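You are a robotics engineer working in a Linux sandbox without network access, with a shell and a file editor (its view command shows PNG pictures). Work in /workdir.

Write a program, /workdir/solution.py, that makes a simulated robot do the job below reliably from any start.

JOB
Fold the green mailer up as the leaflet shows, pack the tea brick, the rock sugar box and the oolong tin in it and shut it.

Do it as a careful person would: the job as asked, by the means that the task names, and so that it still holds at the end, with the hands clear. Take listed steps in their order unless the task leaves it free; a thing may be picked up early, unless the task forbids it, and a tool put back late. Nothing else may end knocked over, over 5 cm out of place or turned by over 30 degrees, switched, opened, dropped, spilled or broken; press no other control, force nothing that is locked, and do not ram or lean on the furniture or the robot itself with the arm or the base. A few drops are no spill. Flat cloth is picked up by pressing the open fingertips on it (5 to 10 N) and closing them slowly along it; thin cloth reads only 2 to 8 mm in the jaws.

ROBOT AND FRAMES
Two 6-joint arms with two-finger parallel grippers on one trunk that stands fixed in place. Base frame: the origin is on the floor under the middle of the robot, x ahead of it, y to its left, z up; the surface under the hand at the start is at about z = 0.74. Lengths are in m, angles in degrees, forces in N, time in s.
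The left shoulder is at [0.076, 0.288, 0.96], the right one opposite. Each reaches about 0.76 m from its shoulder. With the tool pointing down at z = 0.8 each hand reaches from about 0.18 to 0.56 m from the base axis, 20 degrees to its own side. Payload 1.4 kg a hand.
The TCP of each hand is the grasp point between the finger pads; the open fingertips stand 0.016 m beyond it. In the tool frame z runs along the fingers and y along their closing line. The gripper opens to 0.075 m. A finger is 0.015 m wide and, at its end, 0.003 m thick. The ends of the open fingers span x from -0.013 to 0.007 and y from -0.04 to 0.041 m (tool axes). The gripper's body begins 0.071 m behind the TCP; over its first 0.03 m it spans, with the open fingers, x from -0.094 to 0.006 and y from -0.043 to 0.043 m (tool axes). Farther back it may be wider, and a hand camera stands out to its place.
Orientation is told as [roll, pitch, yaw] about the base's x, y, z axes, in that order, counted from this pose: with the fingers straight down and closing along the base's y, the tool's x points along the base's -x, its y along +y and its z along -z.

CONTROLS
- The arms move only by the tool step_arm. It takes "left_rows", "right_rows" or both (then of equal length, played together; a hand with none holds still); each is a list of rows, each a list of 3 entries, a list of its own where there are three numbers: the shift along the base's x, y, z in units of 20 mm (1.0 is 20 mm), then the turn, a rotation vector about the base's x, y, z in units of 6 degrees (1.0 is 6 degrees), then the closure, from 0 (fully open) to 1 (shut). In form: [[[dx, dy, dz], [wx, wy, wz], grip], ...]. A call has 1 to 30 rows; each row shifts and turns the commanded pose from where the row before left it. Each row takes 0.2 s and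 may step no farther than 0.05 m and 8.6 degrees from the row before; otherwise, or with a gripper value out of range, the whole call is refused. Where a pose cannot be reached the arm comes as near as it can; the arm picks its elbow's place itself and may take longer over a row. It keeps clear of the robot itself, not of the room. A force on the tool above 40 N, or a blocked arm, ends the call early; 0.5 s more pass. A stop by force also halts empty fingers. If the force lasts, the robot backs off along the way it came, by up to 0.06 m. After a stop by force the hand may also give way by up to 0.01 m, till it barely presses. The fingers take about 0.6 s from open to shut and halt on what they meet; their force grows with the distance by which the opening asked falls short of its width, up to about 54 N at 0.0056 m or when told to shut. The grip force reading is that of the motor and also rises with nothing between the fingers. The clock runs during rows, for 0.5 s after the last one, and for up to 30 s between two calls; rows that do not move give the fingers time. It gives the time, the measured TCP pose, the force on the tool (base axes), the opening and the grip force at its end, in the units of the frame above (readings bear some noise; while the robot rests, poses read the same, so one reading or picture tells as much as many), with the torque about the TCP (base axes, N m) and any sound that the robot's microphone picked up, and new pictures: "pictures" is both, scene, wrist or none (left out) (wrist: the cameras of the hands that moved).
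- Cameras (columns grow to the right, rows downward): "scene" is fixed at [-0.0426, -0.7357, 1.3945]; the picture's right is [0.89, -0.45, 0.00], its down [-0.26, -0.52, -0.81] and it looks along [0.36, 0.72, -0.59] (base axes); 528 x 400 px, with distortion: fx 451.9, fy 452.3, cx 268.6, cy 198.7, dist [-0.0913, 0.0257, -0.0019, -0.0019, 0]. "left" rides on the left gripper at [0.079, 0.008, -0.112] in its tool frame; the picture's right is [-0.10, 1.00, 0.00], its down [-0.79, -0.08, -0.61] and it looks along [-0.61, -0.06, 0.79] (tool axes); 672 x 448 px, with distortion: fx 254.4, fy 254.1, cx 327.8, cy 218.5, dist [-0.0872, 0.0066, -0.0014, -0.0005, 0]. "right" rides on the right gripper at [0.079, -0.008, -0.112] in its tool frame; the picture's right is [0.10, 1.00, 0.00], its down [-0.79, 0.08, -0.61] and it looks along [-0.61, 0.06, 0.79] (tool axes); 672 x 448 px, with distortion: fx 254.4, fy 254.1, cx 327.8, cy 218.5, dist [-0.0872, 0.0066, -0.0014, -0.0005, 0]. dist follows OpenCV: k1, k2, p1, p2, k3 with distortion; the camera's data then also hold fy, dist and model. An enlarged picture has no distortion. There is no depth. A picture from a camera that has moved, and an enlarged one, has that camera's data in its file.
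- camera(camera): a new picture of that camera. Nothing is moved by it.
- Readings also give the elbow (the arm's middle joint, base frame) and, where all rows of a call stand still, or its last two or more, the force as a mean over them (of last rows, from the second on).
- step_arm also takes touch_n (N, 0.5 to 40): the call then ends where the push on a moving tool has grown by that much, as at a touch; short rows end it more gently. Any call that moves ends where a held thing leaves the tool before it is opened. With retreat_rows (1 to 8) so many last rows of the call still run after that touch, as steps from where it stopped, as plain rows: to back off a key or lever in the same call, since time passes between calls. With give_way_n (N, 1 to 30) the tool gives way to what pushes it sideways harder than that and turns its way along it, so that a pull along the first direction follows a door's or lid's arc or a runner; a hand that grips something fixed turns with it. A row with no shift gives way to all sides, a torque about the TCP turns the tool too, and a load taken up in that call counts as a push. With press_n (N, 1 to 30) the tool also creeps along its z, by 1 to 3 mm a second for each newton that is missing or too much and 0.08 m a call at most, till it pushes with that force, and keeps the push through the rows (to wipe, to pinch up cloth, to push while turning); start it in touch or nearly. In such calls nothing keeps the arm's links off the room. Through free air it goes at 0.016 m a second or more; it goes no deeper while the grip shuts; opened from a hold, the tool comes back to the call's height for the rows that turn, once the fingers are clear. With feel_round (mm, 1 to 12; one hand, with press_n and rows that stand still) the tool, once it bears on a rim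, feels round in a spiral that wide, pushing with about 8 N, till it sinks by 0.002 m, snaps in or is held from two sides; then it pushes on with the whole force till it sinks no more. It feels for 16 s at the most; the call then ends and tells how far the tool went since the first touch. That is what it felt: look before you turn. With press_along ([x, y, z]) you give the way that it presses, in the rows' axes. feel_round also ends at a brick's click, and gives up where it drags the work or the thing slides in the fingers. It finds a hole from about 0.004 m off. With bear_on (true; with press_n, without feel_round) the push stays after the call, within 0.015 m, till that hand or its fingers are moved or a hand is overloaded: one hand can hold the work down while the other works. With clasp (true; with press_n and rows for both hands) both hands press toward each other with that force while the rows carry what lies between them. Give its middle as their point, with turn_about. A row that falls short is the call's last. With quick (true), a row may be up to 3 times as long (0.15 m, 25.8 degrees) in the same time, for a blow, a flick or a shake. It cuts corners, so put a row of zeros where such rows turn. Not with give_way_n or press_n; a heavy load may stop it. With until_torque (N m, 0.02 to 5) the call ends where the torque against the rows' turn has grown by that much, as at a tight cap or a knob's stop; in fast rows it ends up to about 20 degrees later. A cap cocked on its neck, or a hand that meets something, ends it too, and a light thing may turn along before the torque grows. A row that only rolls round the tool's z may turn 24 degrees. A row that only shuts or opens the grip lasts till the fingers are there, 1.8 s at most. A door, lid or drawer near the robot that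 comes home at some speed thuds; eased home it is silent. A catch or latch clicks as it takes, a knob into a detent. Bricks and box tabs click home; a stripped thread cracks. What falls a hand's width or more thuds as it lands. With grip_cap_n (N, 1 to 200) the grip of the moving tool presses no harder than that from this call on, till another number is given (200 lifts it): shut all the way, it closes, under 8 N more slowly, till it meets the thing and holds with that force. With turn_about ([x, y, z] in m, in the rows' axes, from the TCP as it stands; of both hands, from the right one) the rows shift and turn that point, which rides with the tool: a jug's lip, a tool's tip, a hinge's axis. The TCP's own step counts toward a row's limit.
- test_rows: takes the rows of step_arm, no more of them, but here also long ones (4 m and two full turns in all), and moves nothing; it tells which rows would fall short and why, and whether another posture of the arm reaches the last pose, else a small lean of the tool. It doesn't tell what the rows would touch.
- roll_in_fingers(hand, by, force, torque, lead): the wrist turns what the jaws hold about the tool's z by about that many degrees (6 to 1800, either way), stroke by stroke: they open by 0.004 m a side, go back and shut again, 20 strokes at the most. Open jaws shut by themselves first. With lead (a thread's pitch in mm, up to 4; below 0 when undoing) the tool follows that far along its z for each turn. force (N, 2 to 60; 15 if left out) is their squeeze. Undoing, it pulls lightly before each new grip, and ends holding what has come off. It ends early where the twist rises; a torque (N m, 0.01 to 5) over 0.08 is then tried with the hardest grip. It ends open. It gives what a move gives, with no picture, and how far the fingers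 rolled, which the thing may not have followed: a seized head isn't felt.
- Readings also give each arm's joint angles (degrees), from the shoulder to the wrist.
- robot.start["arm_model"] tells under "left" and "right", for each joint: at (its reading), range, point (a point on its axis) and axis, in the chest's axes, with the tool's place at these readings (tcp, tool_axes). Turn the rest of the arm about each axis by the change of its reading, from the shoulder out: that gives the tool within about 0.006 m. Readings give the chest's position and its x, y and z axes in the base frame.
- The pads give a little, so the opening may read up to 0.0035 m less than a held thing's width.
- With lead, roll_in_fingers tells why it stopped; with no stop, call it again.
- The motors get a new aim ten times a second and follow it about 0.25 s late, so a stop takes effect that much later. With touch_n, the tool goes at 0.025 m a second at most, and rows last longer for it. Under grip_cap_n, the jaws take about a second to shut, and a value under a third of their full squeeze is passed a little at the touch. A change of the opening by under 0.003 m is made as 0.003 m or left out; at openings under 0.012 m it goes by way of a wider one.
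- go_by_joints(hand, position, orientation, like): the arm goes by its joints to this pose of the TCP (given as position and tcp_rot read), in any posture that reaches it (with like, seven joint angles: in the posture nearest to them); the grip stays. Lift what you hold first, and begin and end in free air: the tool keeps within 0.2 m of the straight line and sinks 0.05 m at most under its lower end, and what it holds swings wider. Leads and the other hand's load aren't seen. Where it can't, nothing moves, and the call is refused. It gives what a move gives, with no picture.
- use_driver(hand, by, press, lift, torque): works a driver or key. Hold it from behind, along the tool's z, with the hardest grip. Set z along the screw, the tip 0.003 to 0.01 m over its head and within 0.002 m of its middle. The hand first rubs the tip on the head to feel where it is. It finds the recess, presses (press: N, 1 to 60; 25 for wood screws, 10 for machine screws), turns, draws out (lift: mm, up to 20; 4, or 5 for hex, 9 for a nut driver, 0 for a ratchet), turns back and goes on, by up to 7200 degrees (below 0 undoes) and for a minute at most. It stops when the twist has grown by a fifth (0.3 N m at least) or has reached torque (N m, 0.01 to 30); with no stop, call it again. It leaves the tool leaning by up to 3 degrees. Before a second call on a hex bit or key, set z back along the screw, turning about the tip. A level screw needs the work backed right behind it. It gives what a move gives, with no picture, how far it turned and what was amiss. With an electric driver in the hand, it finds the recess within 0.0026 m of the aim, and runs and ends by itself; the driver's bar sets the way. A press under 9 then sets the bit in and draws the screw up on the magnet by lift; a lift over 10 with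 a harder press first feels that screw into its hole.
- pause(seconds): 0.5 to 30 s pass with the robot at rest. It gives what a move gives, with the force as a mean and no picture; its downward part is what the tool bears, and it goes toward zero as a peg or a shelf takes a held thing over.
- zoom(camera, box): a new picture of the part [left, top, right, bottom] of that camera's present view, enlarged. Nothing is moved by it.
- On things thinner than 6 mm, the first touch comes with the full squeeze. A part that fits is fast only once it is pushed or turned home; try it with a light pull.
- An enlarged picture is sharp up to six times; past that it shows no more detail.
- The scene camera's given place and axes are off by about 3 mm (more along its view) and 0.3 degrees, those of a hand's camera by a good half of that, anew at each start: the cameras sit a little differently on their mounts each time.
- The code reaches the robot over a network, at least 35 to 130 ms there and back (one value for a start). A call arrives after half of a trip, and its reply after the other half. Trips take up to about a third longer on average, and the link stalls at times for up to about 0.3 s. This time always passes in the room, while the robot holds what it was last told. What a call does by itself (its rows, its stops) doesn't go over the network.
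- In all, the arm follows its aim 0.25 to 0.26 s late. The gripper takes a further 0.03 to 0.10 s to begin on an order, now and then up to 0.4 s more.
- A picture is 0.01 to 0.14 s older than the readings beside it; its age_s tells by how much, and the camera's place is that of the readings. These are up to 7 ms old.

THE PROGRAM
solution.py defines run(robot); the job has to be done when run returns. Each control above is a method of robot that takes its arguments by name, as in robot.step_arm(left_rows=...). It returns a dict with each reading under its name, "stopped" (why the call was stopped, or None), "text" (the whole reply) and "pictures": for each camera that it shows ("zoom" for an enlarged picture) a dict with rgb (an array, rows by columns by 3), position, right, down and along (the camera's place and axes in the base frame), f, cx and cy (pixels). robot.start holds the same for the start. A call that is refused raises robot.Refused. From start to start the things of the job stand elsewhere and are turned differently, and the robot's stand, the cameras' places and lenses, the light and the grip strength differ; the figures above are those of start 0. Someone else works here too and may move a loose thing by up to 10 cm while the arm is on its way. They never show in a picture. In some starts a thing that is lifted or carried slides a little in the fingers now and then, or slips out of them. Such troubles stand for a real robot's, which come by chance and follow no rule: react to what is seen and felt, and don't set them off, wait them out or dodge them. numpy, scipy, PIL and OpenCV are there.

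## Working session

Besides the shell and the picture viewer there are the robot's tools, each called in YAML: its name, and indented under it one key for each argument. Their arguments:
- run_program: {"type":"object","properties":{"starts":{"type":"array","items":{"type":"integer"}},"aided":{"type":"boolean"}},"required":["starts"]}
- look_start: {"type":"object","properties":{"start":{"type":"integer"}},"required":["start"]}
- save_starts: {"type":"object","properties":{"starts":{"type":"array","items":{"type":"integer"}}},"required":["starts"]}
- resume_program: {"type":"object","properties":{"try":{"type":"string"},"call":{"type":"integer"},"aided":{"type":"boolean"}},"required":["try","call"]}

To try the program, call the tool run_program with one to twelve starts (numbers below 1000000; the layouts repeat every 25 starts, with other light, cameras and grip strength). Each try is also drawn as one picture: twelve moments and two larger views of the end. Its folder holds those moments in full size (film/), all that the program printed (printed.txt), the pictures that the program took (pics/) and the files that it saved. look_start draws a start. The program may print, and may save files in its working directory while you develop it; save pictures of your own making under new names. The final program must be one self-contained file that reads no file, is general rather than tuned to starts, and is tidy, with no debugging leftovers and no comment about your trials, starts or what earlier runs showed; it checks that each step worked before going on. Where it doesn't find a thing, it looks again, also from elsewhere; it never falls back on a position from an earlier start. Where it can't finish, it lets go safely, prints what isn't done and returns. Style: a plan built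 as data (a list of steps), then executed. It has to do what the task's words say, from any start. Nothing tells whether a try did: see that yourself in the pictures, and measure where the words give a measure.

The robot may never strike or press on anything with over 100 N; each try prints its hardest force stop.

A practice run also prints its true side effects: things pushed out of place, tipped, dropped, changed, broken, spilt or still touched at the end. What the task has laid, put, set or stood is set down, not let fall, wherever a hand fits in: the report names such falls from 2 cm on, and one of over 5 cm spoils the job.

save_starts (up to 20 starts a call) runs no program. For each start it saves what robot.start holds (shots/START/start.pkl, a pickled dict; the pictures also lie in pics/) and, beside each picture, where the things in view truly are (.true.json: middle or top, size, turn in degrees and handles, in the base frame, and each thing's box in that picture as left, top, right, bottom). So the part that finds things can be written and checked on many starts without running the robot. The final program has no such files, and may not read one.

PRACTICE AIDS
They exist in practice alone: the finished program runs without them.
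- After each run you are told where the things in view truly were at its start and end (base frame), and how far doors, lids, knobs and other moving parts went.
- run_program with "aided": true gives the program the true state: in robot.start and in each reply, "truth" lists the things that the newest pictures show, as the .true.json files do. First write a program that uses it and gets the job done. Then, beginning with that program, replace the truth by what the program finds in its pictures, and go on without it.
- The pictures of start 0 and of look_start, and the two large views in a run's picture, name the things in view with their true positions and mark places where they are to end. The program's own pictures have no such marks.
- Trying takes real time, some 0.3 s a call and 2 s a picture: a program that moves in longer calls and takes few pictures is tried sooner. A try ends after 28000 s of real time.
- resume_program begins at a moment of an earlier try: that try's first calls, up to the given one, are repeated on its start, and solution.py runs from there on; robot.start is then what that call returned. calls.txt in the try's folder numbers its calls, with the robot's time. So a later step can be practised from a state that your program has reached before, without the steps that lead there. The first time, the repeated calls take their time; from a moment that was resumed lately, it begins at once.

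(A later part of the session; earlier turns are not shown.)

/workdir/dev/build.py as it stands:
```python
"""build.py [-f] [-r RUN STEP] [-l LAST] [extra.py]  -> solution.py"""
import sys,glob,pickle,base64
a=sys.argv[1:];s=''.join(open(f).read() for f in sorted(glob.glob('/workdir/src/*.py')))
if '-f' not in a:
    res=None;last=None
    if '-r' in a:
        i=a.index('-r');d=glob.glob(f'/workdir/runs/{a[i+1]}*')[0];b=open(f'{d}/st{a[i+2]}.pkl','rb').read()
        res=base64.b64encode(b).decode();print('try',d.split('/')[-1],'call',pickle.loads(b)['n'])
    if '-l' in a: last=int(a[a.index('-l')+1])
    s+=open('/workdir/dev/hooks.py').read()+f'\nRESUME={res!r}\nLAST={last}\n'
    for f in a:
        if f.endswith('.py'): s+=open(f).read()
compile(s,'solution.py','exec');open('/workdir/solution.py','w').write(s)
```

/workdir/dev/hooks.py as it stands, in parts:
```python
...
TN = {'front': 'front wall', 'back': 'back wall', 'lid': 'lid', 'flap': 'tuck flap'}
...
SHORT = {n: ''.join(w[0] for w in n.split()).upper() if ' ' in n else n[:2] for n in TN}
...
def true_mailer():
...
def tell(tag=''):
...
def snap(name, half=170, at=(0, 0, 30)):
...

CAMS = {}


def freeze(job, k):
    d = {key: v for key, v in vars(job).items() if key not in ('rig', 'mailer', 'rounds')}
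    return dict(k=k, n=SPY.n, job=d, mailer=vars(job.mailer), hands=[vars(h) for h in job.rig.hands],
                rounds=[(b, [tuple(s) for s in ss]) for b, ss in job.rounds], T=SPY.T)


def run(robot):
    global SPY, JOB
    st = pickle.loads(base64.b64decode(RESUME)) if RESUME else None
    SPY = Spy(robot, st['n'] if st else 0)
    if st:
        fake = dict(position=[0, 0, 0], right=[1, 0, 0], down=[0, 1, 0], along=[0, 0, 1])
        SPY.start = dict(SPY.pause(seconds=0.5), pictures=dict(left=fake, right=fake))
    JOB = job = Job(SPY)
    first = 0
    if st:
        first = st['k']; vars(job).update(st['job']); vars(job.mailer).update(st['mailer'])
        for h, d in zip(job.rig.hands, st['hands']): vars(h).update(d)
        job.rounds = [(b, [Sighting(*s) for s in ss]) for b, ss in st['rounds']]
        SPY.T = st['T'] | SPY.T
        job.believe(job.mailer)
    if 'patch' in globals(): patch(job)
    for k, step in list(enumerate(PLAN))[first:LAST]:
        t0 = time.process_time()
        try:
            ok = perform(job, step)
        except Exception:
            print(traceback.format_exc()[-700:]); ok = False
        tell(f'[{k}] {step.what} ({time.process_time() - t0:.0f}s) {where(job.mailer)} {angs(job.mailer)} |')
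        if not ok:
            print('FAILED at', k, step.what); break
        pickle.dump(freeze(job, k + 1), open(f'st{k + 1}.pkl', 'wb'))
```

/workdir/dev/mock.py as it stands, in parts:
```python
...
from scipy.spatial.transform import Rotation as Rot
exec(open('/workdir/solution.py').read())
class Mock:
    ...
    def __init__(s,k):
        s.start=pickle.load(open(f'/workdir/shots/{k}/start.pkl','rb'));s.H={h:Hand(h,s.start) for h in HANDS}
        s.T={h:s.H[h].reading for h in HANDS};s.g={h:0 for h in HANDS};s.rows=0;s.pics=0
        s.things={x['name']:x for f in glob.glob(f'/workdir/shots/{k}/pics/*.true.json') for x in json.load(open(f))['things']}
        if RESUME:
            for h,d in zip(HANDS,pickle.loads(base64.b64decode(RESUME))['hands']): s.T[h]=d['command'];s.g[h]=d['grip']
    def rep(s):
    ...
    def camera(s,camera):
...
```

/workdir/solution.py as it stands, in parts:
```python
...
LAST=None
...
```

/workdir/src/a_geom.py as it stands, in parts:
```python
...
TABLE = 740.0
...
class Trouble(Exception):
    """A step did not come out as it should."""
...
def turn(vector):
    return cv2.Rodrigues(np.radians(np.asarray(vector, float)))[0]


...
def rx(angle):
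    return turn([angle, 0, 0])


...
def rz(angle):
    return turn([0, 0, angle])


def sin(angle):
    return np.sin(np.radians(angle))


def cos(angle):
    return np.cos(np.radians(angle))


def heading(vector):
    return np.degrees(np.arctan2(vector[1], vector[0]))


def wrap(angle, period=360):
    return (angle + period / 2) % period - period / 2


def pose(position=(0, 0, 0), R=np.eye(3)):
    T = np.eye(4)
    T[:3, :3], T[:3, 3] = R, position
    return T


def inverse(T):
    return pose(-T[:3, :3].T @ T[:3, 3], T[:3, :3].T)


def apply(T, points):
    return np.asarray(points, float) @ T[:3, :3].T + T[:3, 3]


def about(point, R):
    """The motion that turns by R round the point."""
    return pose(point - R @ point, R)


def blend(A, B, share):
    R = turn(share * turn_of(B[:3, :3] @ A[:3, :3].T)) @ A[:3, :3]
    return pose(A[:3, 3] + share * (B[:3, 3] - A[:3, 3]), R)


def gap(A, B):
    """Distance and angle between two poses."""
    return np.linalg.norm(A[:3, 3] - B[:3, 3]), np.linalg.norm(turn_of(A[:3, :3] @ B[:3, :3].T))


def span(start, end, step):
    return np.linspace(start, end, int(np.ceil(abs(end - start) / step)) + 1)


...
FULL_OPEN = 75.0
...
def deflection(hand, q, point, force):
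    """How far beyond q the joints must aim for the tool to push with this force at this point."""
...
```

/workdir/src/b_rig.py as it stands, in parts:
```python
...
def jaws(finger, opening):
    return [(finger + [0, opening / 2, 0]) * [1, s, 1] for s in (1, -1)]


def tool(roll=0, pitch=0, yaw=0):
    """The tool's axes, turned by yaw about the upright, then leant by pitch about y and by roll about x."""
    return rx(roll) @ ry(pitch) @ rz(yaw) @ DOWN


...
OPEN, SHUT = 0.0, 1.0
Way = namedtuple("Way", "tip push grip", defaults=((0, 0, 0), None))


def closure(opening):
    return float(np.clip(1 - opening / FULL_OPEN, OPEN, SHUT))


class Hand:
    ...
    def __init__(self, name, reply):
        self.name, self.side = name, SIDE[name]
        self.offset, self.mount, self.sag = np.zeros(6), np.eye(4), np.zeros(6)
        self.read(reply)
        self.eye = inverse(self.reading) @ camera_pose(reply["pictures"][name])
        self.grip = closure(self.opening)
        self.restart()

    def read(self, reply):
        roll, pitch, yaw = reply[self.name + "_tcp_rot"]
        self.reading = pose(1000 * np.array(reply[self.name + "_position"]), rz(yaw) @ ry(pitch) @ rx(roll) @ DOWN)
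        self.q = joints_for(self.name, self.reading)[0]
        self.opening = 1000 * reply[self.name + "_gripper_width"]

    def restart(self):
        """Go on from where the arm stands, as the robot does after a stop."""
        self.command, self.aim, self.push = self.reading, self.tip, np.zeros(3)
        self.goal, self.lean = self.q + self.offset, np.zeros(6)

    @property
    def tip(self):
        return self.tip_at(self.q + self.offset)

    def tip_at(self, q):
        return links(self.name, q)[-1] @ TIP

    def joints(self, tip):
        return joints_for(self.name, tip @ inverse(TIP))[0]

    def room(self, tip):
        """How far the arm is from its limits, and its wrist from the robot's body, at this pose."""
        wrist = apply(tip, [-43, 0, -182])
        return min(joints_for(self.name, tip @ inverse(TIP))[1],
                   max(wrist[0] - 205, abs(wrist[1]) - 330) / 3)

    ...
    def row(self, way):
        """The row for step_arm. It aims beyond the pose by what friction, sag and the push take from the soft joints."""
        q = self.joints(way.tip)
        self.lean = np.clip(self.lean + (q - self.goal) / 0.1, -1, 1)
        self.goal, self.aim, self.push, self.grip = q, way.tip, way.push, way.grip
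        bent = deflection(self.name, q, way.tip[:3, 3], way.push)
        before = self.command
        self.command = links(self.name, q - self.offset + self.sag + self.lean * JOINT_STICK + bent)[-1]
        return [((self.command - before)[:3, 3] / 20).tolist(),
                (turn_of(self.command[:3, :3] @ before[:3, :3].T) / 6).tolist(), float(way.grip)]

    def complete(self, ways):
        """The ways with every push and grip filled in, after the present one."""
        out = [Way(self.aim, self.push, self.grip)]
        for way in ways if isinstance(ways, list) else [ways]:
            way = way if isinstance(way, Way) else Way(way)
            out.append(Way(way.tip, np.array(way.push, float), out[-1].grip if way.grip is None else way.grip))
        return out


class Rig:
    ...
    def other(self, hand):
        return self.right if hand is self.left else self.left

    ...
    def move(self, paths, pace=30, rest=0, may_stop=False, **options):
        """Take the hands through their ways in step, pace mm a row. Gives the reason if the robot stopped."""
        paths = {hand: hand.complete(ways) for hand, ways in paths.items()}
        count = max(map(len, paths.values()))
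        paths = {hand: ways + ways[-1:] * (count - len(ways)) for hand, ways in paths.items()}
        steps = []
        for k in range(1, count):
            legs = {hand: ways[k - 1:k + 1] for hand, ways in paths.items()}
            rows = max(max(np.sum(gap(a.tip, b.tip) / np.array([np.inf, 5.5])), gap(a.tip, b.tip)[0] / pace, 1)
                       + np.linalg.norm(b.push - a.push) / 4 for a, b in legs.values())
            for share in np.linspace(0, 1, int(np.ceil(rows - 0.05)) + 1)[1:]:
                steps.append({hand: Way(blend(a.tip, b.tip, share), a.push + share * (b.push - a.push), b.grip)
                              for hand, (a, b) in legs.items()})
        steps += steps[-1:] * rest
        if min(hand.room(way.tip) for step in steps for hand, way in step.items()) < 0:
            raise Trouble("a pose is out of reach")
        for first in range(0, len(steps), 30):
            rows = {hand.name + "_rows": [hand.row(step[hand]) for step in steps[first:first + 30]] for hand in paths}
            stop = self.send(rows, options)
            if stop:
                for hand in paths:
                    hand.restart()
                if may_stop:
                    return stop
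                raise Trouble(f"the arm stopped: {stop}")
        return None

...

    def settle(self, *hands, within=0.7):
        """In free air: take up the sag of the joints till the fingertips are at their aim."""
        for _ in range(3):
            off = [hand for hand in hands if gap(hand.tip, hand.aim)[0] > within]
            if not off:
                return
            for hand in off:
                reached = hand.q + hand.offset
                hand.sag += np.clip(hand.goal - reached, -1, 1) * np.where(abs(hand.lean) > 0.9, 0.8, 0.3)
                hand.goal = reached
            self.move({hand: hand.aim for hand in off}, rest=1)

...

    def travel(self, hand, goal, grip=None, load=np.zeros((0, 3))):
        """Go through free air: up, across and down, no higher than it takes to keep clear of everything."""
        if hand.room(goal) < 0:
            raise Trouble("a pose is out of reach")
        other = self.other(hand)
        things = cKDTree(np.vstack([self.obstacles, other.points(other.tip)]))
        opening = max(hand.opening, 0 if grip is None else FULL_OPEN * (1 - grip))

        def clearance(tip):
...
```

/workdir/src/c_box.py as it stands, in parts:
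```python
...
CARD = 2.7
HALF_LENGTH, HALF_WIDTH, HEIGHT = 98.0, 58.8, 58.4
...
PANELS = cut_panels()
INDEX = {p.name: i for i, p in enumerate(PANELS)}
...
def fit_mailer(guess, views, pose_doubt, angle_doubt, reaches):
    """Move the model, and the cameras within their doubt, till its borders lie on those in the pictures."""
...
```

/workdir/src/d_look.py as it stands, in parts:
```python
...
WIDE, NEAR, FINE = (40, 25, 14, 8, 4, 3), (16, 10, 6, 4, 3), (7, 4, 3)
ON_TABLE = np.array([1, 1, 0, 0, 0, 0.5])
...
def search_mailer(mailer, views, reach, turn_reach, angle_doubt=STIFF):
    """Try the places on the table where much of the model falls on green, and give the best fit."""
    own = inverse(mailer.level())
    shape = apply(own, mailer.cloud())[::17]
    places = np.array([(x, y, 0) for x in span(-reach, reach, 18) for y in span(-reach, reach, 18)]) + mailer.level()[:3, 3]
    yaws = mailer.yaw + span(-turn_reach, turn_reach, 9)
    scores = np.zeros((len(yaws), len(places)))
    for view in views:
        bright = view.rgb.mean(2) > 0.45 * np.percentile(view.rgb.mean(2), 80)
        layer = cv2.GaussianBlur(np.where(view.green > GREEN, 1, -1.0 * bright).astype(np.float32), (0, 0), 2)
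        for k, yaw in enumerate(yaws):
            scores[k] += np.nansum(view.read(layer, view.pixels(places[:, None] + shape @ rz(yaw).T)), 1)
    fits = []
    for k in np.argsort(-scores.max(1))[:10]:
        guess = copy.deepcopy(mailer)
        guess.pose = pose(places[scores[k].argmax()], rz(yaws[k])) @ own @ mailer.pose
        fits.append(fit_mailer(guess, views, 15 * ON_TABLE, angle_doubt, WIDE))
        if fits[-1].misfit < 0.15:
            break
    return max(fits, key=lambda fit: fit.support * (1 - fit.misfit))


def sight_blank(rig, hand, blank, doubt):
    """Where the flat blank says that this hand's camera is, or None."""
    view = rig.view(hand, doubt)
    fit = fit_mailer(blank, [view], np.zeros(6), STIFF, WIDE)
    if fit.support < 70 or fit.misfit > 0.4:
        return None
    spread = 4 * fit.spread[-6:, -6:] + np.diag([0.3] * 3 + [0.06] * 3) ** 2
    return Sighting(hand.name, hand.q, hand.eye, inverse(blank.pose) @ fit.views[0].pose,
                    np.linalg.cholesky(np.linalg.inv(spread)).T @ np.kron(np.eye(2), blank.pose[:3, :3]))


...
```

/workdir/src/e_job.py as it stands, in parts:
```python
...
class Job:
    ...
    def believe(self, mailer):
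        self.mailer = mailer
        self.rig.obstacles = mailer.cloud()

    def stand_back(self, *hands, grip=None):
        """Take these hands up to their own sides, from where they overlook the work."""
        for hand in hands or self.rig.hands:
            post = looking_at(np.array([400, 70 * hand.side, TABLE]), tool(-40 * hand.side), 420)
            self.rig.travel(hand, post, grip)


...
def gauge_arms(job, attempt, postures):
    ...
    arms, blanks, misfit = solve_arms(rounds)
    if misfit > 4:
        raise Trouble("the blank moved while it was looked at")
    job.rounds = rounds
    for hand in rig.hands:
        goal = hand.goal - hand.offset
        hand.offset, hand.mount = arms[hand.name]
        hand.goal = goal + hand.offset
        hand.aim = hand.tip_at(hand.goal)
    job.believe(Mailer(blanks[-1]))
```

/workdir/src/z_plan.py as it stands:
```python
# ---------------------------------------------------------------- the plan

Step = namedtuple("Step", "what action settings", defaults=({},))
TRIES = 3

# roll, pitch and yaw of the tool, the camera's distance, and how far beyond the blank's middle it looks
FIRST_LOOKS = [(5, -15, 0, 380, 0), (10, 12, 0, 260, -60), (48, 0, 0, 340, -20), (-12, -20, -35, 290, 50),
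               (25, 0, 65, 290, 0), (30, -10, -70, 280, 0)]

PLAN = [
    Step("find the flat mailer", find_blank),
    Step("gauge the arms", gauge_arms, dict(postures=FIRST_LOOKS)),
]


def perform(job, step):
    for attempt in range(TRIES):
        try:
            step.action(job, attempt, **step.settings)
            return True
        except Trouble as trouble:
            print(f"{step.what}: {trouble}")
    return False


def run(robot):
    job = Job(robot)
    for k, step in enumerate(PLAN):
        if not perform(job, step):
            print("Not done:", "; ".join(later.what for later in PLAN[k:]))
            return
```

```bash
cd /workdir; cat dev/e8.py; cat runs/021_start21/printed.txt | cut -c1-170; head -12 runs/023_start21/printed.txt | cut -c1-170; cat dev/e7.py
```

```text
def run(robot):
    b=Rb(robot,OFF21);b.B=B21
    P=lambda x,y,z,R:b.B@pose([x,y,z],R)
    b.quiet=True
    b.pt['right']=np.array([0,37.5,0])
    x=-35
    G=lambda z,r:P(x,-47.5,z,Rx(r)@rpy(0,0,0))@pose([0,-37.5,0])
    b.go(right=G(110,4),left=pose([300,300,950],rpy(0,0,0)))
    for N,V in ((15,22),):
        b.go(right=G(20,4),hold=1,g={'right':0})
        b.go(right=G(6,4),hold=1,v=8)
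        b.go(right=G(0,4),hold=1,v=8)
        b.quiet=False
        b.go(right=(G(0,4),[0,0,-V]),hold=1)
        wpic(b,'right','w0')
        b.go(right=(G(0,4),[0,0,-V]),g={'right':1},hold=5,grip_cap_n=N)
        wpic(b,'right','w1')
        b.go(right=(G(0,-10),[0,0,-V]),w=4)
        wpic(b,'right','w2')
        b.go(right=(G(0,-28),[0,0,-V]),w=4)
        wpic(b,'right','w3')
        b.go(right=(G(0,-40),[0,0,-V]),w=4)
        wpic(b,'right','w4')
        b.go(right=(G(0,-10),[0,0,-3]),g={'right':0})
        b.go(right=G(60,0))
        wpic(b,'right','w5')
    b.save()
#5 r aim [-35.  -84.9  -2.6] err [ 1.2 -5.1 -0.4] F [ 0.3  3.  22.6] w 74.8 |  box[0. 0. 1.] y2.0 t0
#7 r aim [-35.  -84.9  -2.6] err [ 1.3 -4.6 -0.6] F [ 1.2  1.1 20.8] w 65.8 |  box[-0. -3.  1.] y2.0 t0
#9 r aim [-35.  -84.4   6.5] err [ 0.9 -0.9 -2.6] F [ 0.1 -2.6 21. ] w 65.3 | fw=13 box[-0. -3.  1.] y2.0 t0
#11 r aim [-35.  -80.6  17.6] err [ 1.1  1.2 -6. ] F [-0.8 -0.9 20. ] w 52.8 | fw=11 box[-0. -2.  2.] y2.0 t0
LIMIT right [ 31.4  95.4  15.4  88.4 117.   41.2]
#13 r aim [-35.  -76.2  24.1] err [  8.2  13.3 -18.3] F [-8.5 -2.5 25.6] w 19.4 | fw=11 box[6. 1. 2.] y2.0 t0
#15 r aim [-35.  -84.4   6.5] err [10.8 -4.9  2.8] F [3.6 0.3 3.5] w 74.8 | fw=11 box[10.  2.  2.] y2.0 t0
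#16 r aim [-35. -85.  60.] err [2.  2.8 1. ] F [ 2.4  1.  -0.7] w 74.8 | fw=11 box[9. 3. 2.] y2.0 t0
#5 r aim [-60. -85.   1.] err [ 3.8 -7.4 -2.1] F [ 7.3 -1.6 18.8] w 55.7 | fw=12 box[22. -5.  2.] y0.0 t0
#6 r aim [-60.  -82.7  13.8] err [ 9.9 -4.1 -3.4] F [ 1.9 -0.8 19.7] w 55.1 | fw=31 box[22. -5.  1.] y0.0 t0
#7 r aim [-60.  -75.4  26.1] err [11.1 -3.6 -6.3] F [ 2.  -2.4 19.7] w 53.1 | fw=53 box[22. -5.  1.] y0.0 t0
#9 r aim [-60.  -83.7  10.7] err [10.4 -5.4 -1.2] F [ 1.6 -0.2 19.1] w 53.1 | fw=28 box[22. -5.  2.] y0.0 t0
#10 r aim [-60.  -83.7  10.7] err [ 8.6 -9.3  3.2] F [ 1.3 -1.4  2.8] w 74.8 | fw=22 box[20. -3.  2.] y0.0 t0
#11 r aim [-60. -85.  60.] err [-0.9 -2.2 -1.1] F [ 1.1  0.8 -0.2] w 75.1 | fw=22 box[19. -2.  2.] y-1.0 t0
#16 r aim [-60. -83.  21.] err [-3.2 -1.2  1.6] F [0.2 0.6 0.2] w 1.7 | fw=23 lbe=2 llw=1 low=2 box[-0. 26.  4.] y-3.0 t1
STOP stopped in row 5 (right hand): the held thing left the tool; the commanded pose is now the measured one []
#18 r aim [-77.  -91.4   3.5] err [0. 0. 0.] F [ 1.3  0.  -0.2] w 0.0 | fw=18 lbe=1 llw=1 low=1 box[ 0. 36.  2.] y-5.0 t0
[-0.01, 0.0, 0.01] 35.6
Traceback (most recent call last):
def run(robot):
    b=Rb(robot,OFF4);b.B=B4
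    P=lambda x,y,z,R:b.B@pose([x,y,z],R)
    b.quiet=True
    b.pt['right']=np.array([0,-37.5,0])
    G=lambda x,z,r:P(x,0,z,Ry(r)@rpy(0,0,90))@pose([0,37.5,0])
    RH=Ry(-25)@Rx(25)@rpy(0,0,90)
    b.go(right=G(235,110,12),left=P(0,0,100,RH),g={'left':1})
    b.go(right=G(232,30,12),left=P(0,0,20,RH),hold=1)
    H=P(0,0,-2,RH)
    b.go(left=H,right=G(227,8,12),v=10,hold=1)
    b.go(left=(H,[0,0,-22]),right=G(227,-2,12),hold=1)
    b.go(right=(G(227,-3,12),[0,0,-3]),hold=1)
    b.quiet=False
    b.go(right=[(G(220,-3,12),[-f,0,-3]) for f in np.linspace(1,4,4)],hold=1,v=5)
    def arc(a,rad,r,N=0):
        t=np.radians(a)
        return (G(98+rad*np.cos(t),rad*np.sin(t)-2,r),[-N*np.cos(t),0,-N*np.sin(t)*.5])
    b.go(right=[arc(a,122,12,4) for a in (0,2,4,6,8,10)],v=4,hold=1)
    b.go(right=[arc(a,122,12+(a-10)*3,4) for a in (12,14,16,18,20)],v=4,hold=1)
    wpic(b,'right','w0')
    for i,(x,z) in enumerate(((205,42),(197,44),(189,46),(180,48))):
        b.go(right=(G(x,z,45),[-3,0,0]),v=4,hold=1);wpic(b,'right','w%d'%(i+1))
    for A in (40,60,80):
        b.go(right=[arc(a,90,45) for a in np.arange(30,A+1,5)],v=12,hold=1)
        b.go(right=[arc(a,90,45) for a in np.arange(A,5,-5)],v=12,hold=1)
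    b.snap('end',[140,0,20])
    b.r.pause(seconds=20);b.snap('end2',[140,0,20])
    b.save()
```

```bash
cd /workdir; python3 - <<'EOF'
s=open('src/b_rig.py').read()
s=s.replace('''Way = namedtuple("Way", "tip push grip", defaults=((0, 0, 0), None))
''','''# A fingertip pose, the force to exert, the closure, and where along the closing line the force acts.
Way = namedtuple("Way", "tip push grip touch", defaults=((0, 0, 0), None, 0))
''')
s=s.replace("self.offset, self.mount, self.sag = np.zeros(6), np.eye(4), np.zeros(6)","self.offset, self.mount = np.zeros(6), np.eye(4)")
s=s.replace('''        self.command, self.aim, self.push = self.reading, self.tip, np.zeros(3)
        self.goal, self.lean = self.q + self.offset, np.zeros(6)
''','''        self.command, self.way = self.reading, Way(self.tip, np.zeros(3), grip)
        self.goal, self.lean, self.trim = self.q + self.offset, np.zeros(6), np.zeros(3)

    @property
    def aim(self):
        return self.way.tip
''').replace("def restart(self):","def restart(self, grip):")
s=s.replace('''        self.grip = closure(self.opening)
        self.restart()''','''        self.restart(closure(self.opening))''')
s=s.replace('''        q = self.joints(way.tip)
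        self.lean = np.clip(self.lean + (q - self.goal) / 0.1, -1, 1)
        self.goal, self.aim, self.push, self.grip = q, way.tip, way.push, way.grip
        bent = deflection(self.name, q, way.tip[:3, 3], way.push)
''','''        q = self.joints(pose(self.trim) @ way.tip)
        self.lean = np.clip(self.lean + (q - self.goal) / 0.1, -1, 1)
        self.goal, self.way = q, way
        bent = deflection(self.name, q, apply(way.tip, [0, way.touch, 0]), way.push)
''').replace("q - self.offset + self.sag + self.lean","q - self.offset + self.lean").replace("friction, sag and the push","friction and the push")
s=s.replace("out = [Way(self.aim, self.push, self.grip)]","out = [self.way]")
s=s.replace("out.append(Way(way.tip, np.array(way.push, float), out[-1].grip if way.grip is None else way.grip))",
"out.append(way._replace(push=np.array(way.push, float), grip=out[-1].grip if way.grip is None else way.grip))")
s=s.replace('''            rows = max(max(np.sum(gap(a.tip, b.tip) / np.array([np.inf, 5.5])), gap(a.tip, b.tip)[0] / pace, 1)
                       + np.linalg.norm(b.push - a.push) / 4 for a, b in legs.values())
            for share in np.linspace(0, 1, int(np.ceil(rows - 0.05)) + 1)[1:]:
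                steps.append({hand: Way(blend(a.tip, b.tip, share), a.push + share * (b.push - a.push), b.grip)
                              for hand, (a, b) in legs.items()})
''','''            rows = max(max(np.divide(gap(a.tip, b.tip), (pace, 5.5))) + np.linalg.norm(b.push - a.push) / 5
                       for a, b in legs.values())
            for share in np.linspace(0, 1, max(1, int(np.ceil(rows - 0.15))) + 1)[1:]:
                steps.append({hand: Way(blend(a.tip, b.tip, share), a.push + share * (b.push - a.push), b.grip,
                                        b.touch or a.touch) for hand, (a, b) in legs.items()})
''')
s=s.replace("hand.restart()","hand.restart(hand.way.grip)")
a=s.index("    def settle(");b=s.index("    def travel(")
s=s[:a]+'''    def settle(self, *hands, within=0.9):
        """In free air: take up what the soft joints leave, till the fingertips are at their aim."""
        for _ in range(3):
            off = [hand for hand in hands if gap(hand.tip, hand.aim)[0] > within]
            if not off:
                return
            for hand in off:
                hand.trim = np.clip(hand.trim + 0.8 * (hand.aim - hand.tip)[:3, 3], -6, 6)
            self.move({hand: hand.aim for hand in off}, rest=1)

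    def set_grip(self, hand, grip, cap=200):
        rows = int(np.ceil(abs(grip - hand.way.grip) * (3 if cap == 200 else 5)))
        return self.move({hand: hand.way._replace(grip=grip)}, rest=rows, may_stop=True, grip_cap_n=cap)

'''+s[b:]
open('src/b_rig.py','w').write(s)
s=open('src/e_job.py').read()
s=s.replace("        hand.aim = hand.tip_at(hand.goal)\n","        hand.way = hand.way._replace(tip=pose(-hand.trim) @ hand.tip_at(hand.goal))\n")
s=s.replace('''    def stand_back(''','''    def look(self, hands=None, unsure=None, shift=4):
        """Bring the model up to date. unsure gives the range of each crease that has been worked on."""
        views = [self.rig.view(hand) for hand in hands or self.rig.hands] + [self.rig.view()]
        fit = track_mailer(self.mailer, views, unsure or {}, shift)
        if fit.support < 40 or fit.misfit > 0.5:
            raise Trouble("the mailer isn't seen as expected")
        self.believe(fit.mailer)
        return fit

    def stand_back(''')
open('src/e_job.py','w').write(s)
s=open('src/d_look.py').read()
s=s.replace('''def sight_blank''','''def merit(fit):
    return fit.support * (1 - fit.misfit)


def track_mailer(mailer, views, unsure, shift):
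    """Fit from the expected state, trying each unsure crease over its range; search if it has been moved."""
    angle_doubt = np.full(len(PANELS), 1.5)
    mailer = copy.deepcopy(mailer)
    for name, (least, most) in unsure.items():
        mailer[name], angle_doubt[INDEX[name]] = np.clip(mailer[name], least, most), 15
    pose_doubt = shift * ON_TABLE + [0, 0, 0.2, 0.2, 0.2, 0]
    best = fit_mailer(mailer, views, pose_doubt, angle_doubt, WIDE if shift > 8 else NEAR)
    if best.misfit > 0.45:
        best = max(best, search_mailer(mailer, views, 126, 27, angle_doubt), key=merit)
    for name, (least, most) in unsure.items():
        for angle in span(least, most, 14):
            if abs(angle - best.mailer[name]) > 6:
                guess = copy.deepcopy(best.mailer)
                guess[name] = angle
                fit = fit_mailer(guess, views, pose_doubt, angle_doubt, NEAR)
                best = fit if merit(fit) > merit(best) + 2 else best
    return best


def sight_blank''').replace("key=lambda fit: fit.support * (1 - fit.misfit))","key=merit)")
open('src/d_look.py','w').write(s)
EOF
cat > src/f_lay.py <<'EOF'
# ---------------------------------------------------------------- laying the blank out

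WORK_SPOT = np.array([405, 0, TABLE])
BLANK_MIDDLE = np.array([0, 46, 0])


def fingertip(point, hand, height=0):
    """The shut fingertips upright over this point of the table, leaning away from the other hand."""
    choices = [pose([*point[:2], TABLE + height], tool(-roll * hand.side, pitch))
               for roll in (14, 24) for pitch in (-10, -20, -30)]
    return next((tip for tip in choices if hand.room(tip) > 10), choices[-1])


def drag(job, touches, goal):
    """Press the fingertips on these points of the flat blank and take it to the goal pose."""
    rig, start = job.rig, job.mailer.level()
    places = [blend(start @ pose(BLANK_MIDDLE), goal @ pose(BLANK_MIDDLE), s) @ pose(-BLANK_MIDDLE) for s in np.linspace(0, 1, 7)]
    paths = {}
    for hand, point in touches.items():
        spots = apply(inverse(start), point)
        spots = np.array([apply(place, spots) for place in places])
        axes = min((fingertip(spot, hand)[:3, :3] for spot in spots), key=lambda R: abs(R[2, 2]))
        pulls = np.gradient(spots, axis=0)
        pulls *= 3 / (np.linalg.norm(pulls, axis=1)[:, None] + 1)
        paths[hand] = [Way(pose(spot + [0, 0, 1], axes), pull + [0, 0, -9]) for spot, pull in zip(spots, pulls)]
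        rig.travel(hand, pose([0, 0, 22]) @ paths[hand][0].tip, SHUT)
    rig.move({hand: [ways[0].tip, Way(ways[0].tip, (0, 0, -9))] for hand, ways in paths.items()}, pace=10, rest=1)
    rig.move(paths, pace=14, rest=1)
    rig.move({hand: [Way(hand.aim, (0, 0, -4)), hand.aim, pose([0, 0, 40]) @ hand.aim] for hand in paths})
    job.mailer.pose = goal


def lay_blank(job, attempt):
    """Bring the blank to the work spot, with its front and back walls to the two hands."""
    rig = job.rig
    for _ in range(7):
        job.stand_back()
        job.look(shift=20)
        now = job.mailer.level()
        middle, twist = apply(now, BLANK_MIDDLE), -wrap(job.mailer.yaw, 180)
        if abs(twist) < 3 and np.linalg.norm((now[:3, 3] - WORK_SPOT) / [8, 20, 1]) < 1:
            return
        target = WORK_SPOT + (rz(job.mailer.yaw + twist) @ BLANK_MIDDLE if abs(twist) < 55 else 0)
        shift = target - middle
        if np.linalg.norm(shift) > 75:
            point = middle + 45 * shift / np.linalg.norm(shift)
            drag(job, {rig.left if (middle + target)[1] > 0 else rig.right: point}, pose(shift) @ now)
        else:
            twist = np.clip(twist, -55, 55)
            touches = {hand: middle + rz(-twist / 2) @ [0, 85 * hand.side, 0] for hand in rig.hands}
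            drag(job, touches, pose(shift) @ about(middle, rz(twist)) @ now)
    raise Trouble("the blank doesn't come to lie straight")


EOF
cat > src/g_walls.py <<'EOF'
# ---------------------------------------------------------------- front and back wall

class Crease:
    """Axes at a crease of the base that runs away from the robot: x along it, y across it to the base's middle, z up.

    hand is the one outside the crease, helper the other. They are mirrored as needed, so a roll above 0
    always leans the gripper to the outside.
    """

    def __init__(self, job, panel):
        level = job.mailer.level()
        self.origin = apply(level, [*PANELS[INDEX[panel]].hinge, 0])
        inward = (level[:3, 3] - self.origin) / np.linalg.norm(level[:3, 3] - self.origin)
        self.mirror = np.sign(inward[1])
        self.axes = np.array([np.cross(inward, [0, 0, self.mirror]), inward, [0, 0, 1]]).T
        self.hand = job.rig.right if self.mirror > 0 else job.rig.left
        self.helper = job.rig.other(self.hand)

    def way(self, point, roll, pitch=-12, yaw=0, push=(0, 0, 0), grip=None, finger=0):
        """With finger, the point is that of a fingertip this far inward from the middle of the jaws."""
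        R = self.axes @ tool(roll, pitch, yaw) @ np.diag([1, self.mirror, 1])
        touch = finger * self.mirror
        return Way(pose(self.origin + self.axes @ point - touch * R[:, 1], R), self.axes @ push, grip, touch)

    def local(self, point):
        return (point - self.origin) @ self.axes

    def angle_at(self, hand):
        """How far a panel is folded that leans on this hand's fingertips."""
        _, y, z = self.local(hand.tip[:3, 3])
        return heading([-y, z - CARD / 2]) + np.degrees(FINGERTIP / np.hypot(y, z))


FINGERTIP = 3.5
ALONG = -40


def on_panel(angle, radius, x=ALONG):
    """Where fingertips touch the outer face of a panel that is folded by this angle."""
    return np.array([x, -radius * cos(angle) - FINGERTIP * sin(angle), CARD / 2 + radius * sin(angle) - FINGERTIP * cos(angle)])


def inward(angle):
    return np.array([0, sin(angle), cos(angle)])


def crease_moment(angle, rest):
    """About what a long crease resists with, in N mm."""
    return np.clip(6.5 * (angle - rest), 0, 170 + angle)


def hold_down(rig, hand, way, force):
    """Press the shut fingertips on the card."""
    rig.travel(hand, pose([0, 0, 20]) @ way.tip, SHUT)
    rig.move({hand: [way.tip, Way(way.tip, (0, 0, -force))]}, pace=10, rest=1)


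def let_up(rig, hand, height=40):
    rig.move({hand: [hand.aim, hand.aim @ pose([0, 0, -height])]})


def pinch_front(job, attempt):
    """Pinch the flat front wall between its edge and the base, and tip the gripper over to start the crease."""
    rig = job.rig
    for tip_over in (28, 42, 42, 42):
        crease = Crease(job, "front")
        hand = crease.hand
        job.stand_back(crease.helper)

        def jaw(z, roll, press=0):
            return crease.way([ALONG, 11.5, z], roll, push=[0, 0, -press], finger=FULL_OPEN / 2)

        upright = 4 if job.mailer["front"] < 5 else 0
        rig.travel(hand, jaw(22, upright).tip, OPEN)
        rig.settle(hand)
        rig.move({hand: [jaw(1, upright), jaw(1, upright, 22)]}, pace=8, rest=1)
        rig.set_grip(hand, SHUT, cap=15)
        stop = rig.move({hand: [jaw(1, -roll, 22) for roll in span(0, tip_over, 4)]}, rest=1, may_stop=True)
        tell('pinch')
        if not stop:
            rig.move({hand: [jaw(1, -15, 22), jaw(1, -15, 3)]}, may_stop=True)
        rig.set_grip(hand, OPEN)
        rig.move({hand: pose([0, 0, 50]) @ hand.aim})
        rig.travel(hand, crease.way([ALONG, -120, 60], 50).tip, SHUT)
        job.look(unsure={"front": (0, 35)}, shift=6)
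        if job.mailer["front"] > 17:
            return
    raise Trouble("the front wall doesn't come up")


def tilt_base(job, attempt):
    """Hold the back wall down and raise the whole base by the front wall: that starts the back crease."""
    rig, front, back = job.rig, Crease(job, "front"), Crease(job, "back")
    hand, depth = front.hand, 2 * HALF_WIDTH
    hold_down(rig, back.hand, back.way([ALONG + 20, -16, 1], 38), 14)
    lean = job.mailer["front"] + 5
    rig.travel(hand, front.way([ALONG, -85, 20], 55).tip, SHUT)
    rig.move({hand: front.way([ALONG, -68, 4], 55)}, pace=10)
    rig.settle(hand)
    touch = on_panel(lean, 36) - [0, depth, 0]

    def raised(angle, force):
        return front.way(rx(-angle) @ touch + [0, depth, 0], np.interp(angle, [30, 100], [55, 35]), push=force * inward(angle + 8))

    rig.move({hand: [front.way([ALONG, touch[1] + depth, 4], 55), raised(0, 0)]}, pace=8)
    tell('under')
    rig.move({hand: [raised(angle, min(angle / 7, 2)) for angle in span(0, 100, 6)]}, pace=20, rest=1)
    tell('up'); snap('tilt', 220, (0, 50, 80))
    rig.move({hand: [raised(angle, 0) for angle in span(100, 35, 8)]}, pace=25)
    rig.move({hand: [hand.aim @ pose([0, 0, -60])]})
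    tell('down')
    let_up(rig, back.hand, 60)
    job.mailer["back"] = 50
    job.mailer.pose = about(back.origin, turn(-50 * job.mailer.pose[:3, 0])) @ job.mailer.pose
    job.believe(job.mailer)
    job.stand_back(back.hand)
    tell('free'); snap('tilt2', 220, (0, 50, 80))

    def lowered(angle):
        return front.way(rx(-angle) @ [ALONG, -85, 3] + [0, depth, 0], -8)

    rig.travel(hand, lowered(72).tip)
    rig.move({hand: [lowered(angle) for angle in span(72, 0, 8)]}, pace=14, rest=1)
    let_up(rig, hand, 60)
    job.mailer.pose = job.mailer.level()
    job.mailer.pose = pose(back.origin - job.mailer.pose[:3, 1] * 58.6, job.mailer.pose[:3, :3])
    job.believe(job.mailer)
    job.stand_back(hand)
    job.look(unsure={"front": (10, 45), "back": (25, 70), "lid": (-15, 15)}, shift=15)


EOF
python3 - <<'EOF'
s=open('/workdir/src/z_plan.py').read()
s=s.replace('''PLAN = [''','''SECOND_LOOKS = [(50, -12, 0, 220, -40), (55, 0, 0, 300, 40), (20, -12, 0, 200, 20), (-25, -15, 0, 240, -60),
                (0, -32, 0, 260, 80), (0, 5, 0, 210, -60), (15, -15, 80, 240, 0), (15, -5, -80, 240, 0)]

PLAN = [''').replace('''dict(postures=FIRST_LOOKS)),
''','''dict(postures=FIRST_LOOKS)),
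    Step("lay the blank straight", lay_blank),
    Step("gauge the arms at the work spot", gauge_arms, dict(postures=SECOND_LOOKS)),
    Step("start the front crease", pinch_front),
    Step("start the back crease", tilt_base),
''')
open('/workdir/src/z_plan.py','w').write(s)
s=open('/workdir/dev/hooks.py').read()
s=s.replace('''CAMS = {}
''','''CAMS = {}
USE_TRUTH = False
_look, _solve = Job.look, solve_arms


def solve_arms(rounds):
    r = _solve(rounds); print('arms', *[v[0] for v in r[0].values()], 'misfit %.2f' % r[2], len(rounds[-1][1])); return r


def dev_look(self, *a, **k):
    if 'MOCK' in globals():
        for n, (lo, hi) in (k.get('unsure') or {}).items(): self.mailer[n] = (lo + hi) / 2 if not lo <= self.mailer[n] <= hi or self.mailer[n] == 0 else self.mailer[n]
        return self.believe(self.mailer)
    before = copy.deepcopy(self.mailer)
    log = []
    view = self.rig.view
    self.rig.view = lambda *b, **c: log.append(view(*b, **c)) or log[-1]
    try:
        fit = _look(self, *a, **k)
    except Trouble:
        if not USE_TRUTH: raise
        fit = None; print('LOOK FAILED')
    finally:
        del self.rig.view
        t = true_mailer() if 'green mailer' in SPY.T else None
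        pickle.dump(dict(before=vars(before), args=(k.get('unsure'), k.get('shift', 4)), truth=t and vars(t), views=[(v.picture, v.pose, v.doubt, v.blind > 0) for v in log]), open(f'look{SPY.n}.pkl', 'wb'))
    if t and fit:
        m = fit.mailer
        bad = ' '.join(f'{SHORT[n]}:{m[n]:.0f}/{t[n]:.0f}' for n in TN if abs(m[n] - t[n]) > 3 or n in (k.get('unsure') or {}))
        print(f'#{SPY.n} look s{fit.support} m{fit.misfit:.2f} d', (m.pose - t.pose)[:2, 3], '%.1f' % wrap(m.yaw - t.yaw), bad)
    if USE_TRUTH:
        if fit and np.linalg.norm((fit.mailer.pose - t.pose)[:2, 3]) < 8: t.pose = fit.mailer.pose
        self.believe(t)
    return fit


Job.look = dev_look
''')
open('/workdir/dev/hooks.py','w').write(s)
EOF
python3 dev/build.py; python3 dev/mock.py 1 2>&1 | cut -c1-160
```

```text
#5 [0] find the flat mailer (2s) @438.5,-83.1,1.0  |
arms [ 0.   0.1 -0.1  0.   0.   0. ] [ 0.  0.  0. -0.  0.  0.] misfit 0.14 12
#33 [1] gauge the arms (2s) @439.8,-78.9,1.0  |
#41 [2] lay the blank straight (0s) @405.8,0.0,1.0  |
gauge the arms at the work spot: the blank was lost from sight
arms [ 0.  0.  0. -0.  0.  0.] [ 0.  -0.   0.1 -0.   0.   0. ] misfit 0.16 16
#118 [3] gauge the arms at the work spot (6s) @439.8,-78.9,1.0  |
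#126 pinch
#130 [4] start the front crease (0s) @439.8,-78.9,1.0 fr=18 |
#138 under
#139 up
#143 down
#145 free
#150 [5] start the back crease (1s) @439.8,-78.9,1.0 fr=18 ba=50 |
rows 1518 pics 51
```

```bash
cd /workdir; echo "USE_TRUTH=True" > dev/t.py; python3 dev/build.py dev/t.py
```

```text
(no output)
```

run_program:
  starts: [1]
  aided: true

```text
start 1: the program crashed; ended at 6 s after 5 calls; force stops 0; side effects: none; picture: runs/029_start1/film.png
truly, at the start (base frame, m): green mailer middle [0.44, -0.079, 0.741], turned 1.0 degrees; tea brick middle [0.369, -0.382, 0.749], turned -7.0 degrees; green mailer inside top [0.44, -0.075, 0.743], turned 1.0 degrees; rock sugar box middle [0.478, -0.285, 0.75], turned -161.0 degrees; oolong tin middle [0.355, 0.316, 0.75], turned 75.0 degrees; green mailer left front ear middle [0.32, -0.167, 0.741], turned to -0.0 degrees (shut 90.0, open 0.0); green mailer left back ear middle [0.318, 0.006, 0.741], turned to 0.0 degrees (shut 90.0, open 0.0); green mailer left lid wing middle [0.33, 0.096, 0.741], turned to 0.0 degrees (shut 90.0, open 0.0); green mailer front wall middle [0.441, -0.167, 0.741], turned to 0.0 degrees (shut 90.0, open 0.0); green mailer left outer wall middle [0.313, -0.08, 0.741], turned to -0.0 degrees (shut 90.0, open 0.0); green mailer left wall top middle [0.28, -0.081, 0.741], turned to 0.0 degrees (shut 90.0, open 0.0); green mailer left inner wall middle [0.249, -0.081, 0.741], turned to 0.0 degrees (shut 90.0, open 0.0); green mailer back wall middle [0.439, 0.009, 0.741], turned to -0.0 degrees (shut 90.0, open 0.0); green mailer lid middle [0.438, 0.096, 0.741], turned to -0.0 degrees (shut 90.0, open 0.0); green mailer tuck flap middle [0.437,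 0.178, 0.741], turned to -0.0 degrees (shut 90.0, open 0.0); green mailer right front ear middle [0.562, -0.164, 0.741], turned to -0.0 degrees (shut 90.0, open 0.0)
truly, at the end (base frame, m): green mailer middle [0.44, -0.079, 0.741], turned 1.0 degrees; tea brick middle [0.369, -0.382, 0.749], turned -7.0 degrees; green mailer inside top [0.44, -0.075, 0.743], turned 1.0 degrees; rock sugar box middle [0.478, -0.285, 0.75], turned -161.0 degrees; oolong tin middle [0.355, 0.316, 0.75], turned 75.0 degrees; green mailer left front ear middle [0.32, -0.167, 0.741], turned to -0.0 degrees (shut 90.0, open 0.0); green mailer left lid wing middle [0.33, 0.096, 0.741], turned to 0.0 degrees (shut 90.0, open 0.0); green mailer left outer wall middle [0.313, -0.08, 0.741], turned to -0.0 degrees (shut 90.0, open 0.0); green mailer left wall top middle [0.28, -0.081, 0.741], turned to 0.0 degrees (shut 90.0, open 0.0); green mailer left inner wall middle [0.249, -0.081, 0.741], turned to 0.0 degrees (shut 90.0, open 0.0); green mailer front wall middle [0.441, -0.167, 0.741], turned to 0.0 degrees (shut 90.0, open 0.0); green mailer tuck flap middle [0.437, 0.178, 0.741], turned to -0.0 degrees (shut 90.0, open 0.0); green mailer lid middle [0.438, 0.096, 0.741], turned to -0.0 degrees (shut 90.0, open 0.0); green mailer left back ear middle [0.318, 0.006, 0.741], turned to 0.0 degrees (shut 90.0, open 0.0); green mailer back wall middle [0.439, 0.009, 0.741], turned to -0.0 degrees (shut 90.0, open 0.0); green mailer right lid wing middle [0.547, 0.098, 0.741], turned to 0.0 degrees (shut 90.0, open 0.0)
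truly, parts that move: green mailer left front ear turns from 90 (shut) to 0 (open) degrees: -0 at the start, -0 to -0 on the way, -0 at the end; green mailer left back ear turns from 90 (shut) to 0 (open) degrees: 0 at the start, 0 to 0 on the way, 0 at the end; green mailer left lid wing turns from 90 (shut) to 0 (open) degrees: 0 at the start, 0 to 0 on the way, 0 at the end; green mailer front wall turns from 90 (shut) to 0 (open) degrees: 0 at the start, 0 to 0 on the way, 0 at the end; green mailer left outer wall turns from 90 (shut) to 0 (open) degrees: -0 at the start, -0 to -0 on the way, -0 at the end; green mailer left wall top turns from 90 (shut) to 0 (open) degrees: 0 at the start, 0 to 0 on the way, 0 at the end; green mailer left inner wall turns from 90 (shut) to 0 (open) degrees: 0 at the start, 0 to 0 on the way, 0 at the end; green mailer back wall turns from 90 (shut) to 0 (open) degrees: -0 at the start, -0 to -0 on the way, -0 at the end
#5 [0] find the flat mailer (2s) @450.3,-63.2,0.9  | T@440.0,-79.0,1.0 t0  ~RFE,RBE,RW,RT,RI
Traceback (most recent call last):
  File "solution.py", line 1173, in run
    pickle.dump(freeze(job, k + 1), open(f'st{k + 1}.pkl', 'wb'))
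    ~~~~~~~~~~~^^^^^^^^^^^^^^^^^^^^^^^^^^^^^^^^^^^^^^^^^^^^^^^^^^
_pickle.PicklingError: Can't pickle <class '<run_path>.Way'>: import of module '<run_path>' failed
```

```bash
cd /workdir; python3 - <<'EOF'
s=open('/workdir/dev/hooks.py').read()
s=s.replace("hands=[vars(h) for h in job.rig.hands]","hands=[dict(vars(h), way=tuple(h.way)) for h in job.rig.hands]")
s=s.replace("vars(h).update(d)\n","vars(h).update(d, way=Way(*d['way']))\n")
open('/workdir/dev/hooks.py','w').write(s)
s=open('/workdir/dev/mock.py').read()
s=s.replace("exec(open('/workdir/solution.py').read())","import runpy\nNS=runpy.run_path('/workdir/solution.py');globals().update({k:v for k,v in NS.items() if not k.startswith('__')});run.__globals__['MOCK']=True").replace("d['grip']","d['way'][2]")
open('/workdir/dev/mock.py','w').write(s)
EOF
python3 dev/build.py dev/t.py; python3 dev/mock.py 1 2>&1 | cut -c1-160 | tail -3
```

```text
#145 free
#150 [5] start the back crease (0s) @439.8,-78.9,1.0 fr=18 ba=50 |
rows 1518 pics 51
```

run_program:
  starts: [1]
  aided: true

```text
start 1: the program ran to its end; ended at 373 s after 157 calls; force stops 0; side effects: none; picture: runs/030_start1/film.png
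truly, at the start (base frame, m): green mailer middle [0.44, -0.079, 0.741], turned 1.0 degrees; tea brick middle [0.369, -0.382, 0.749], turned -7.0 degrees; green mailer inside top [0.44, -0.075, 0.743], turned 1.0 degrees; rock sugar box middle [0.478, -0.285, 0.75], turned -161.0 degrees; oolong tin middle [0.355, 0.316, 0.75], turned 75.0 degrees; green mailer left front ear middle [0.32, -0.167, 0.741], turned to -0.0 degrees (shut 90.0, open 0.0); green mailer left back ear middle [0.318, 0.006, 0.741], turned to 0.0 degrees (shut 90.0, open 0.0); green mailer left lid wing middle [0.33, 0.096, 0.741], turned to 0.0 degrees (shut 90.0, open 0.0); green mailer front wall middle [0.441, -0.167, 0.741], turned to 0.0 degrees (shut 90.0, open 0.0); green mailer left outer wall middle [0.313, -0.08, 0.741], turned to -0.0 degrees (shut 90.0, open 0.0); green mailer left wall top middle [0.28, -0.081, 0.741], turned to 0.0 degrees (shut 90.0, open 0.0); green mailer left inner wall middle [0.249, -0.081, 0.741], turned to 0.0 degrees (shut 90.0, open 0.0); green mailer back wall middle [0.439, 0.009, 0.741], turned to -0.0 degrees (shut 90.0, open 0.0); green mailer lid middle [0.438, 0.096, 0.741], turned to -0.0 degrees (shut 90.0, open 0.0); green mailer tuck flap middle [0.437, 0.178, 0.741], turned to -0.0 degrees (shut 90.0, open 0.0); green mailer right front ear middle [0.562, -0.164, 0.741], turned to -0.0 degrees (shut 90.0, open 0.0)
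truly, at the end (base frame, m): green mailer middle [0.401, 0.152, 0.784], turned -10.0 degrees; tea brick middle [0.369, -0.382, 0.749], turned -7.0 degrees; green mailer inside top [0.402, 0.156, 0.782], turned -10.0 degrees; rock sugar box middle [0.478, -0.285, 0.75], turned -161.0 degrees; oolong tin middle [0.333, 0.394, 0.75], turned 89.0 degrees; green mailer front wall middle [0.392, 0.101, 0.853], turned to 24.0 degrees (shut 90.0, open 0.0); green mailer left front ear middle [0.273, 0.122, 0.852], turned to 0.0 degrees (shut 90.0, open 0.0); green mailer left outer wall middle [0.276, 0.174, 0.784], turned to 0.5 degrees (shut 90.0, open 0.0); green mailer left wall top middle [0.244, 0.18, 0.784], turned to -0.0 degrees (shut 90.0, open 0.0); green mailer back wall middle [0.413, 0.222, 0.742], turned to 45.0 degrees (shut 90.0, open 0.0); green mailer left back ear middle [0.294, 0.241, 0.742], turned to 0.1 degrees (shut 90.0, open 0.0); green mailer left lid wing middle [0.321, 0.326, 0.742], turned to 0.1 degrees (shut 90.0, open 0.0); green mailer lid middle [0.428, 0.307, 0.742], turned to 0.3 degrees (shut 90.0, open 0.0); green mailer left inner wall middle [0.212, 0.185, 0.785], turned to -0.0 degrees (shut 90.0, open 0.0); green mailer right front ear middle [0.512, 0.081, 0.852], turned to 0.0 degrees (shut 90.0, open 0.0); green mailer tuck flap middle [0.442, 0.388, 0.742], turned to 0.1 degrees (shut 90.0, open 0.0)
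truly, parts that move: green mailer left front ear turns from 90 (shut) to 0 (open) degrees: -0 at the start, -0 to -0 on the way, 0 at the end; green mailer left back ear turns from 90 (shut) to 0 (open) degrees: 0 at the start, 0 to 0.1 on the way, 0.1 at the end; green mailer left lid wing turns from 90 (shut) to 0 (open) degrees: 0 at the start, 0 to 0.1 on the way, 0.1 at the end; green mailer front wall turns from 90 (shut) to 0 (open) degrees: 0 at the start, 0 to 48.7 on the way, 24 at the end; green mailer left outer wall turns from 90 (shut) to 0 (open) degrees: -0 at the start, -0 to 1.3 on the way, 0.5 at the end; green mailer left wall top turns from 90 (shut) to 0 (open) degrees: 0 at the start, 0 to 0 on the way, -0 at the end; green mailer left inner wall turns from 90 (shut) to 0 (open) degrees: 0 at the start, 0 to 0 on the way, -0 at the end; green mailer back wall turns from 90 (shut) to 0 (open) degrees: -0 at the start, -0.5 to 108.8 on the way, 45 at the end
#5 [0] find the flat mailer (2s) @450.2,-63.2,0.9  | T@440.0,-79.0,1.0 t0  ~RFE,RBE,RW,RT,RI
arms [ 1.2 -0.4  0.6  0.7  1.5  4.3] [-1.   0.   0.7  2.3 -0.3 -2.6] misfit 1.14 12
#33 [1] gauge the arms (2s) @431.5,-85.7,0.0  | T@440.0,-79.0,1.0 t0  ~li,fl,LG,RI,RG
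#38 look s668 m0.09 d [-8.1 -8.7] -0.9 
#47 look s634 m0.04 d [-8.3 -7. ] -1.0 
#57 look s596 m0.05 d [-7.6 -6.6] -0.7 
#57 [2] lay the blank straight (1s) @411.0,-13.0,0.0  | T@411.0,-13.0,0.0 t0  ~LT,LI,RW,RT,RI
arms [ 1.2 -0.2  0.4  0.7  1.5  4.2] [-1.   0.4  0.1  2.5 -0.2 -2.5] misfit 1.48 16
#93 [3] gauge the arms at the work spot (2s) @402.6,-18.9,-0.8  | T@411.0,-13.0,0.0 t0  ~fl,LFE,LI,RFE,RI
#101 pinch T@411.0,-16.0,0.0 t0 fr=10 ~li,fl,LG,RI,RG
#108 look s445 m0.12 d [-7.7 -7.2] -0.6 fr:7/8
#113 pinch T@414.0,5.0,-3.0 t0 fr=49 ~li,fl,LG,RI,RG
#120 look s460 m0.11 d [-7.3 -6.9] -0.9 fr:22/22
#120 [4] start the front crease (1s) @414.0,6.0,-3.0 fr=22 | T@414.0,6.0,-3.0 t0 fr=22 ~ba,RBE,RT,RI,RG
#127 under T@414.0,6.0,-3.0 t2 fr=28 ba=2 ~fl,LI,RW,RT,RI
#128 up T@418.0,76.0,-3.0 t102 fr=32 ba=102 LW=1 RW=1 ~fl,LI,RFE,RT,RI
#132 down T@415.0,25.0,-3.0 t49 fr=25 ba=48 ~fl,LI,RFE,RT,RI
#134 free T@415.0,23.0,-3.0 t46 fr=25 ba=45 ~LBE,RBE,RT,RI,RG
start the back crease: the right hand has no free way
#143 under T@415.0,23.0,-3.0 t46 fr=25 ba=45 ~LI,RFE,RW,RT,RI
#144 up T@418.0,83.0,-3.0 t109 fr=25 ba=109 LW=1 ~LI,RFE,RW,RT,RI
#147 down T@415.0,29.0,-3.0 t54 fr=25 ba=54 ~LI,RFE,RW,RT,RI
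#149 free T@415.0,27.0,-3.0 t52 fr=25 ba=52 ~li,RBE,RT,RI,RG
LOOK FAILED
#157 [5] start the back crease (3s) @401.0,152.0,-10.0 fr=24 ba=45 | T@401.0,152.0,-10.0 t45 fr=24 ba=45 ~RBE,RW,RT,RI,RG
```

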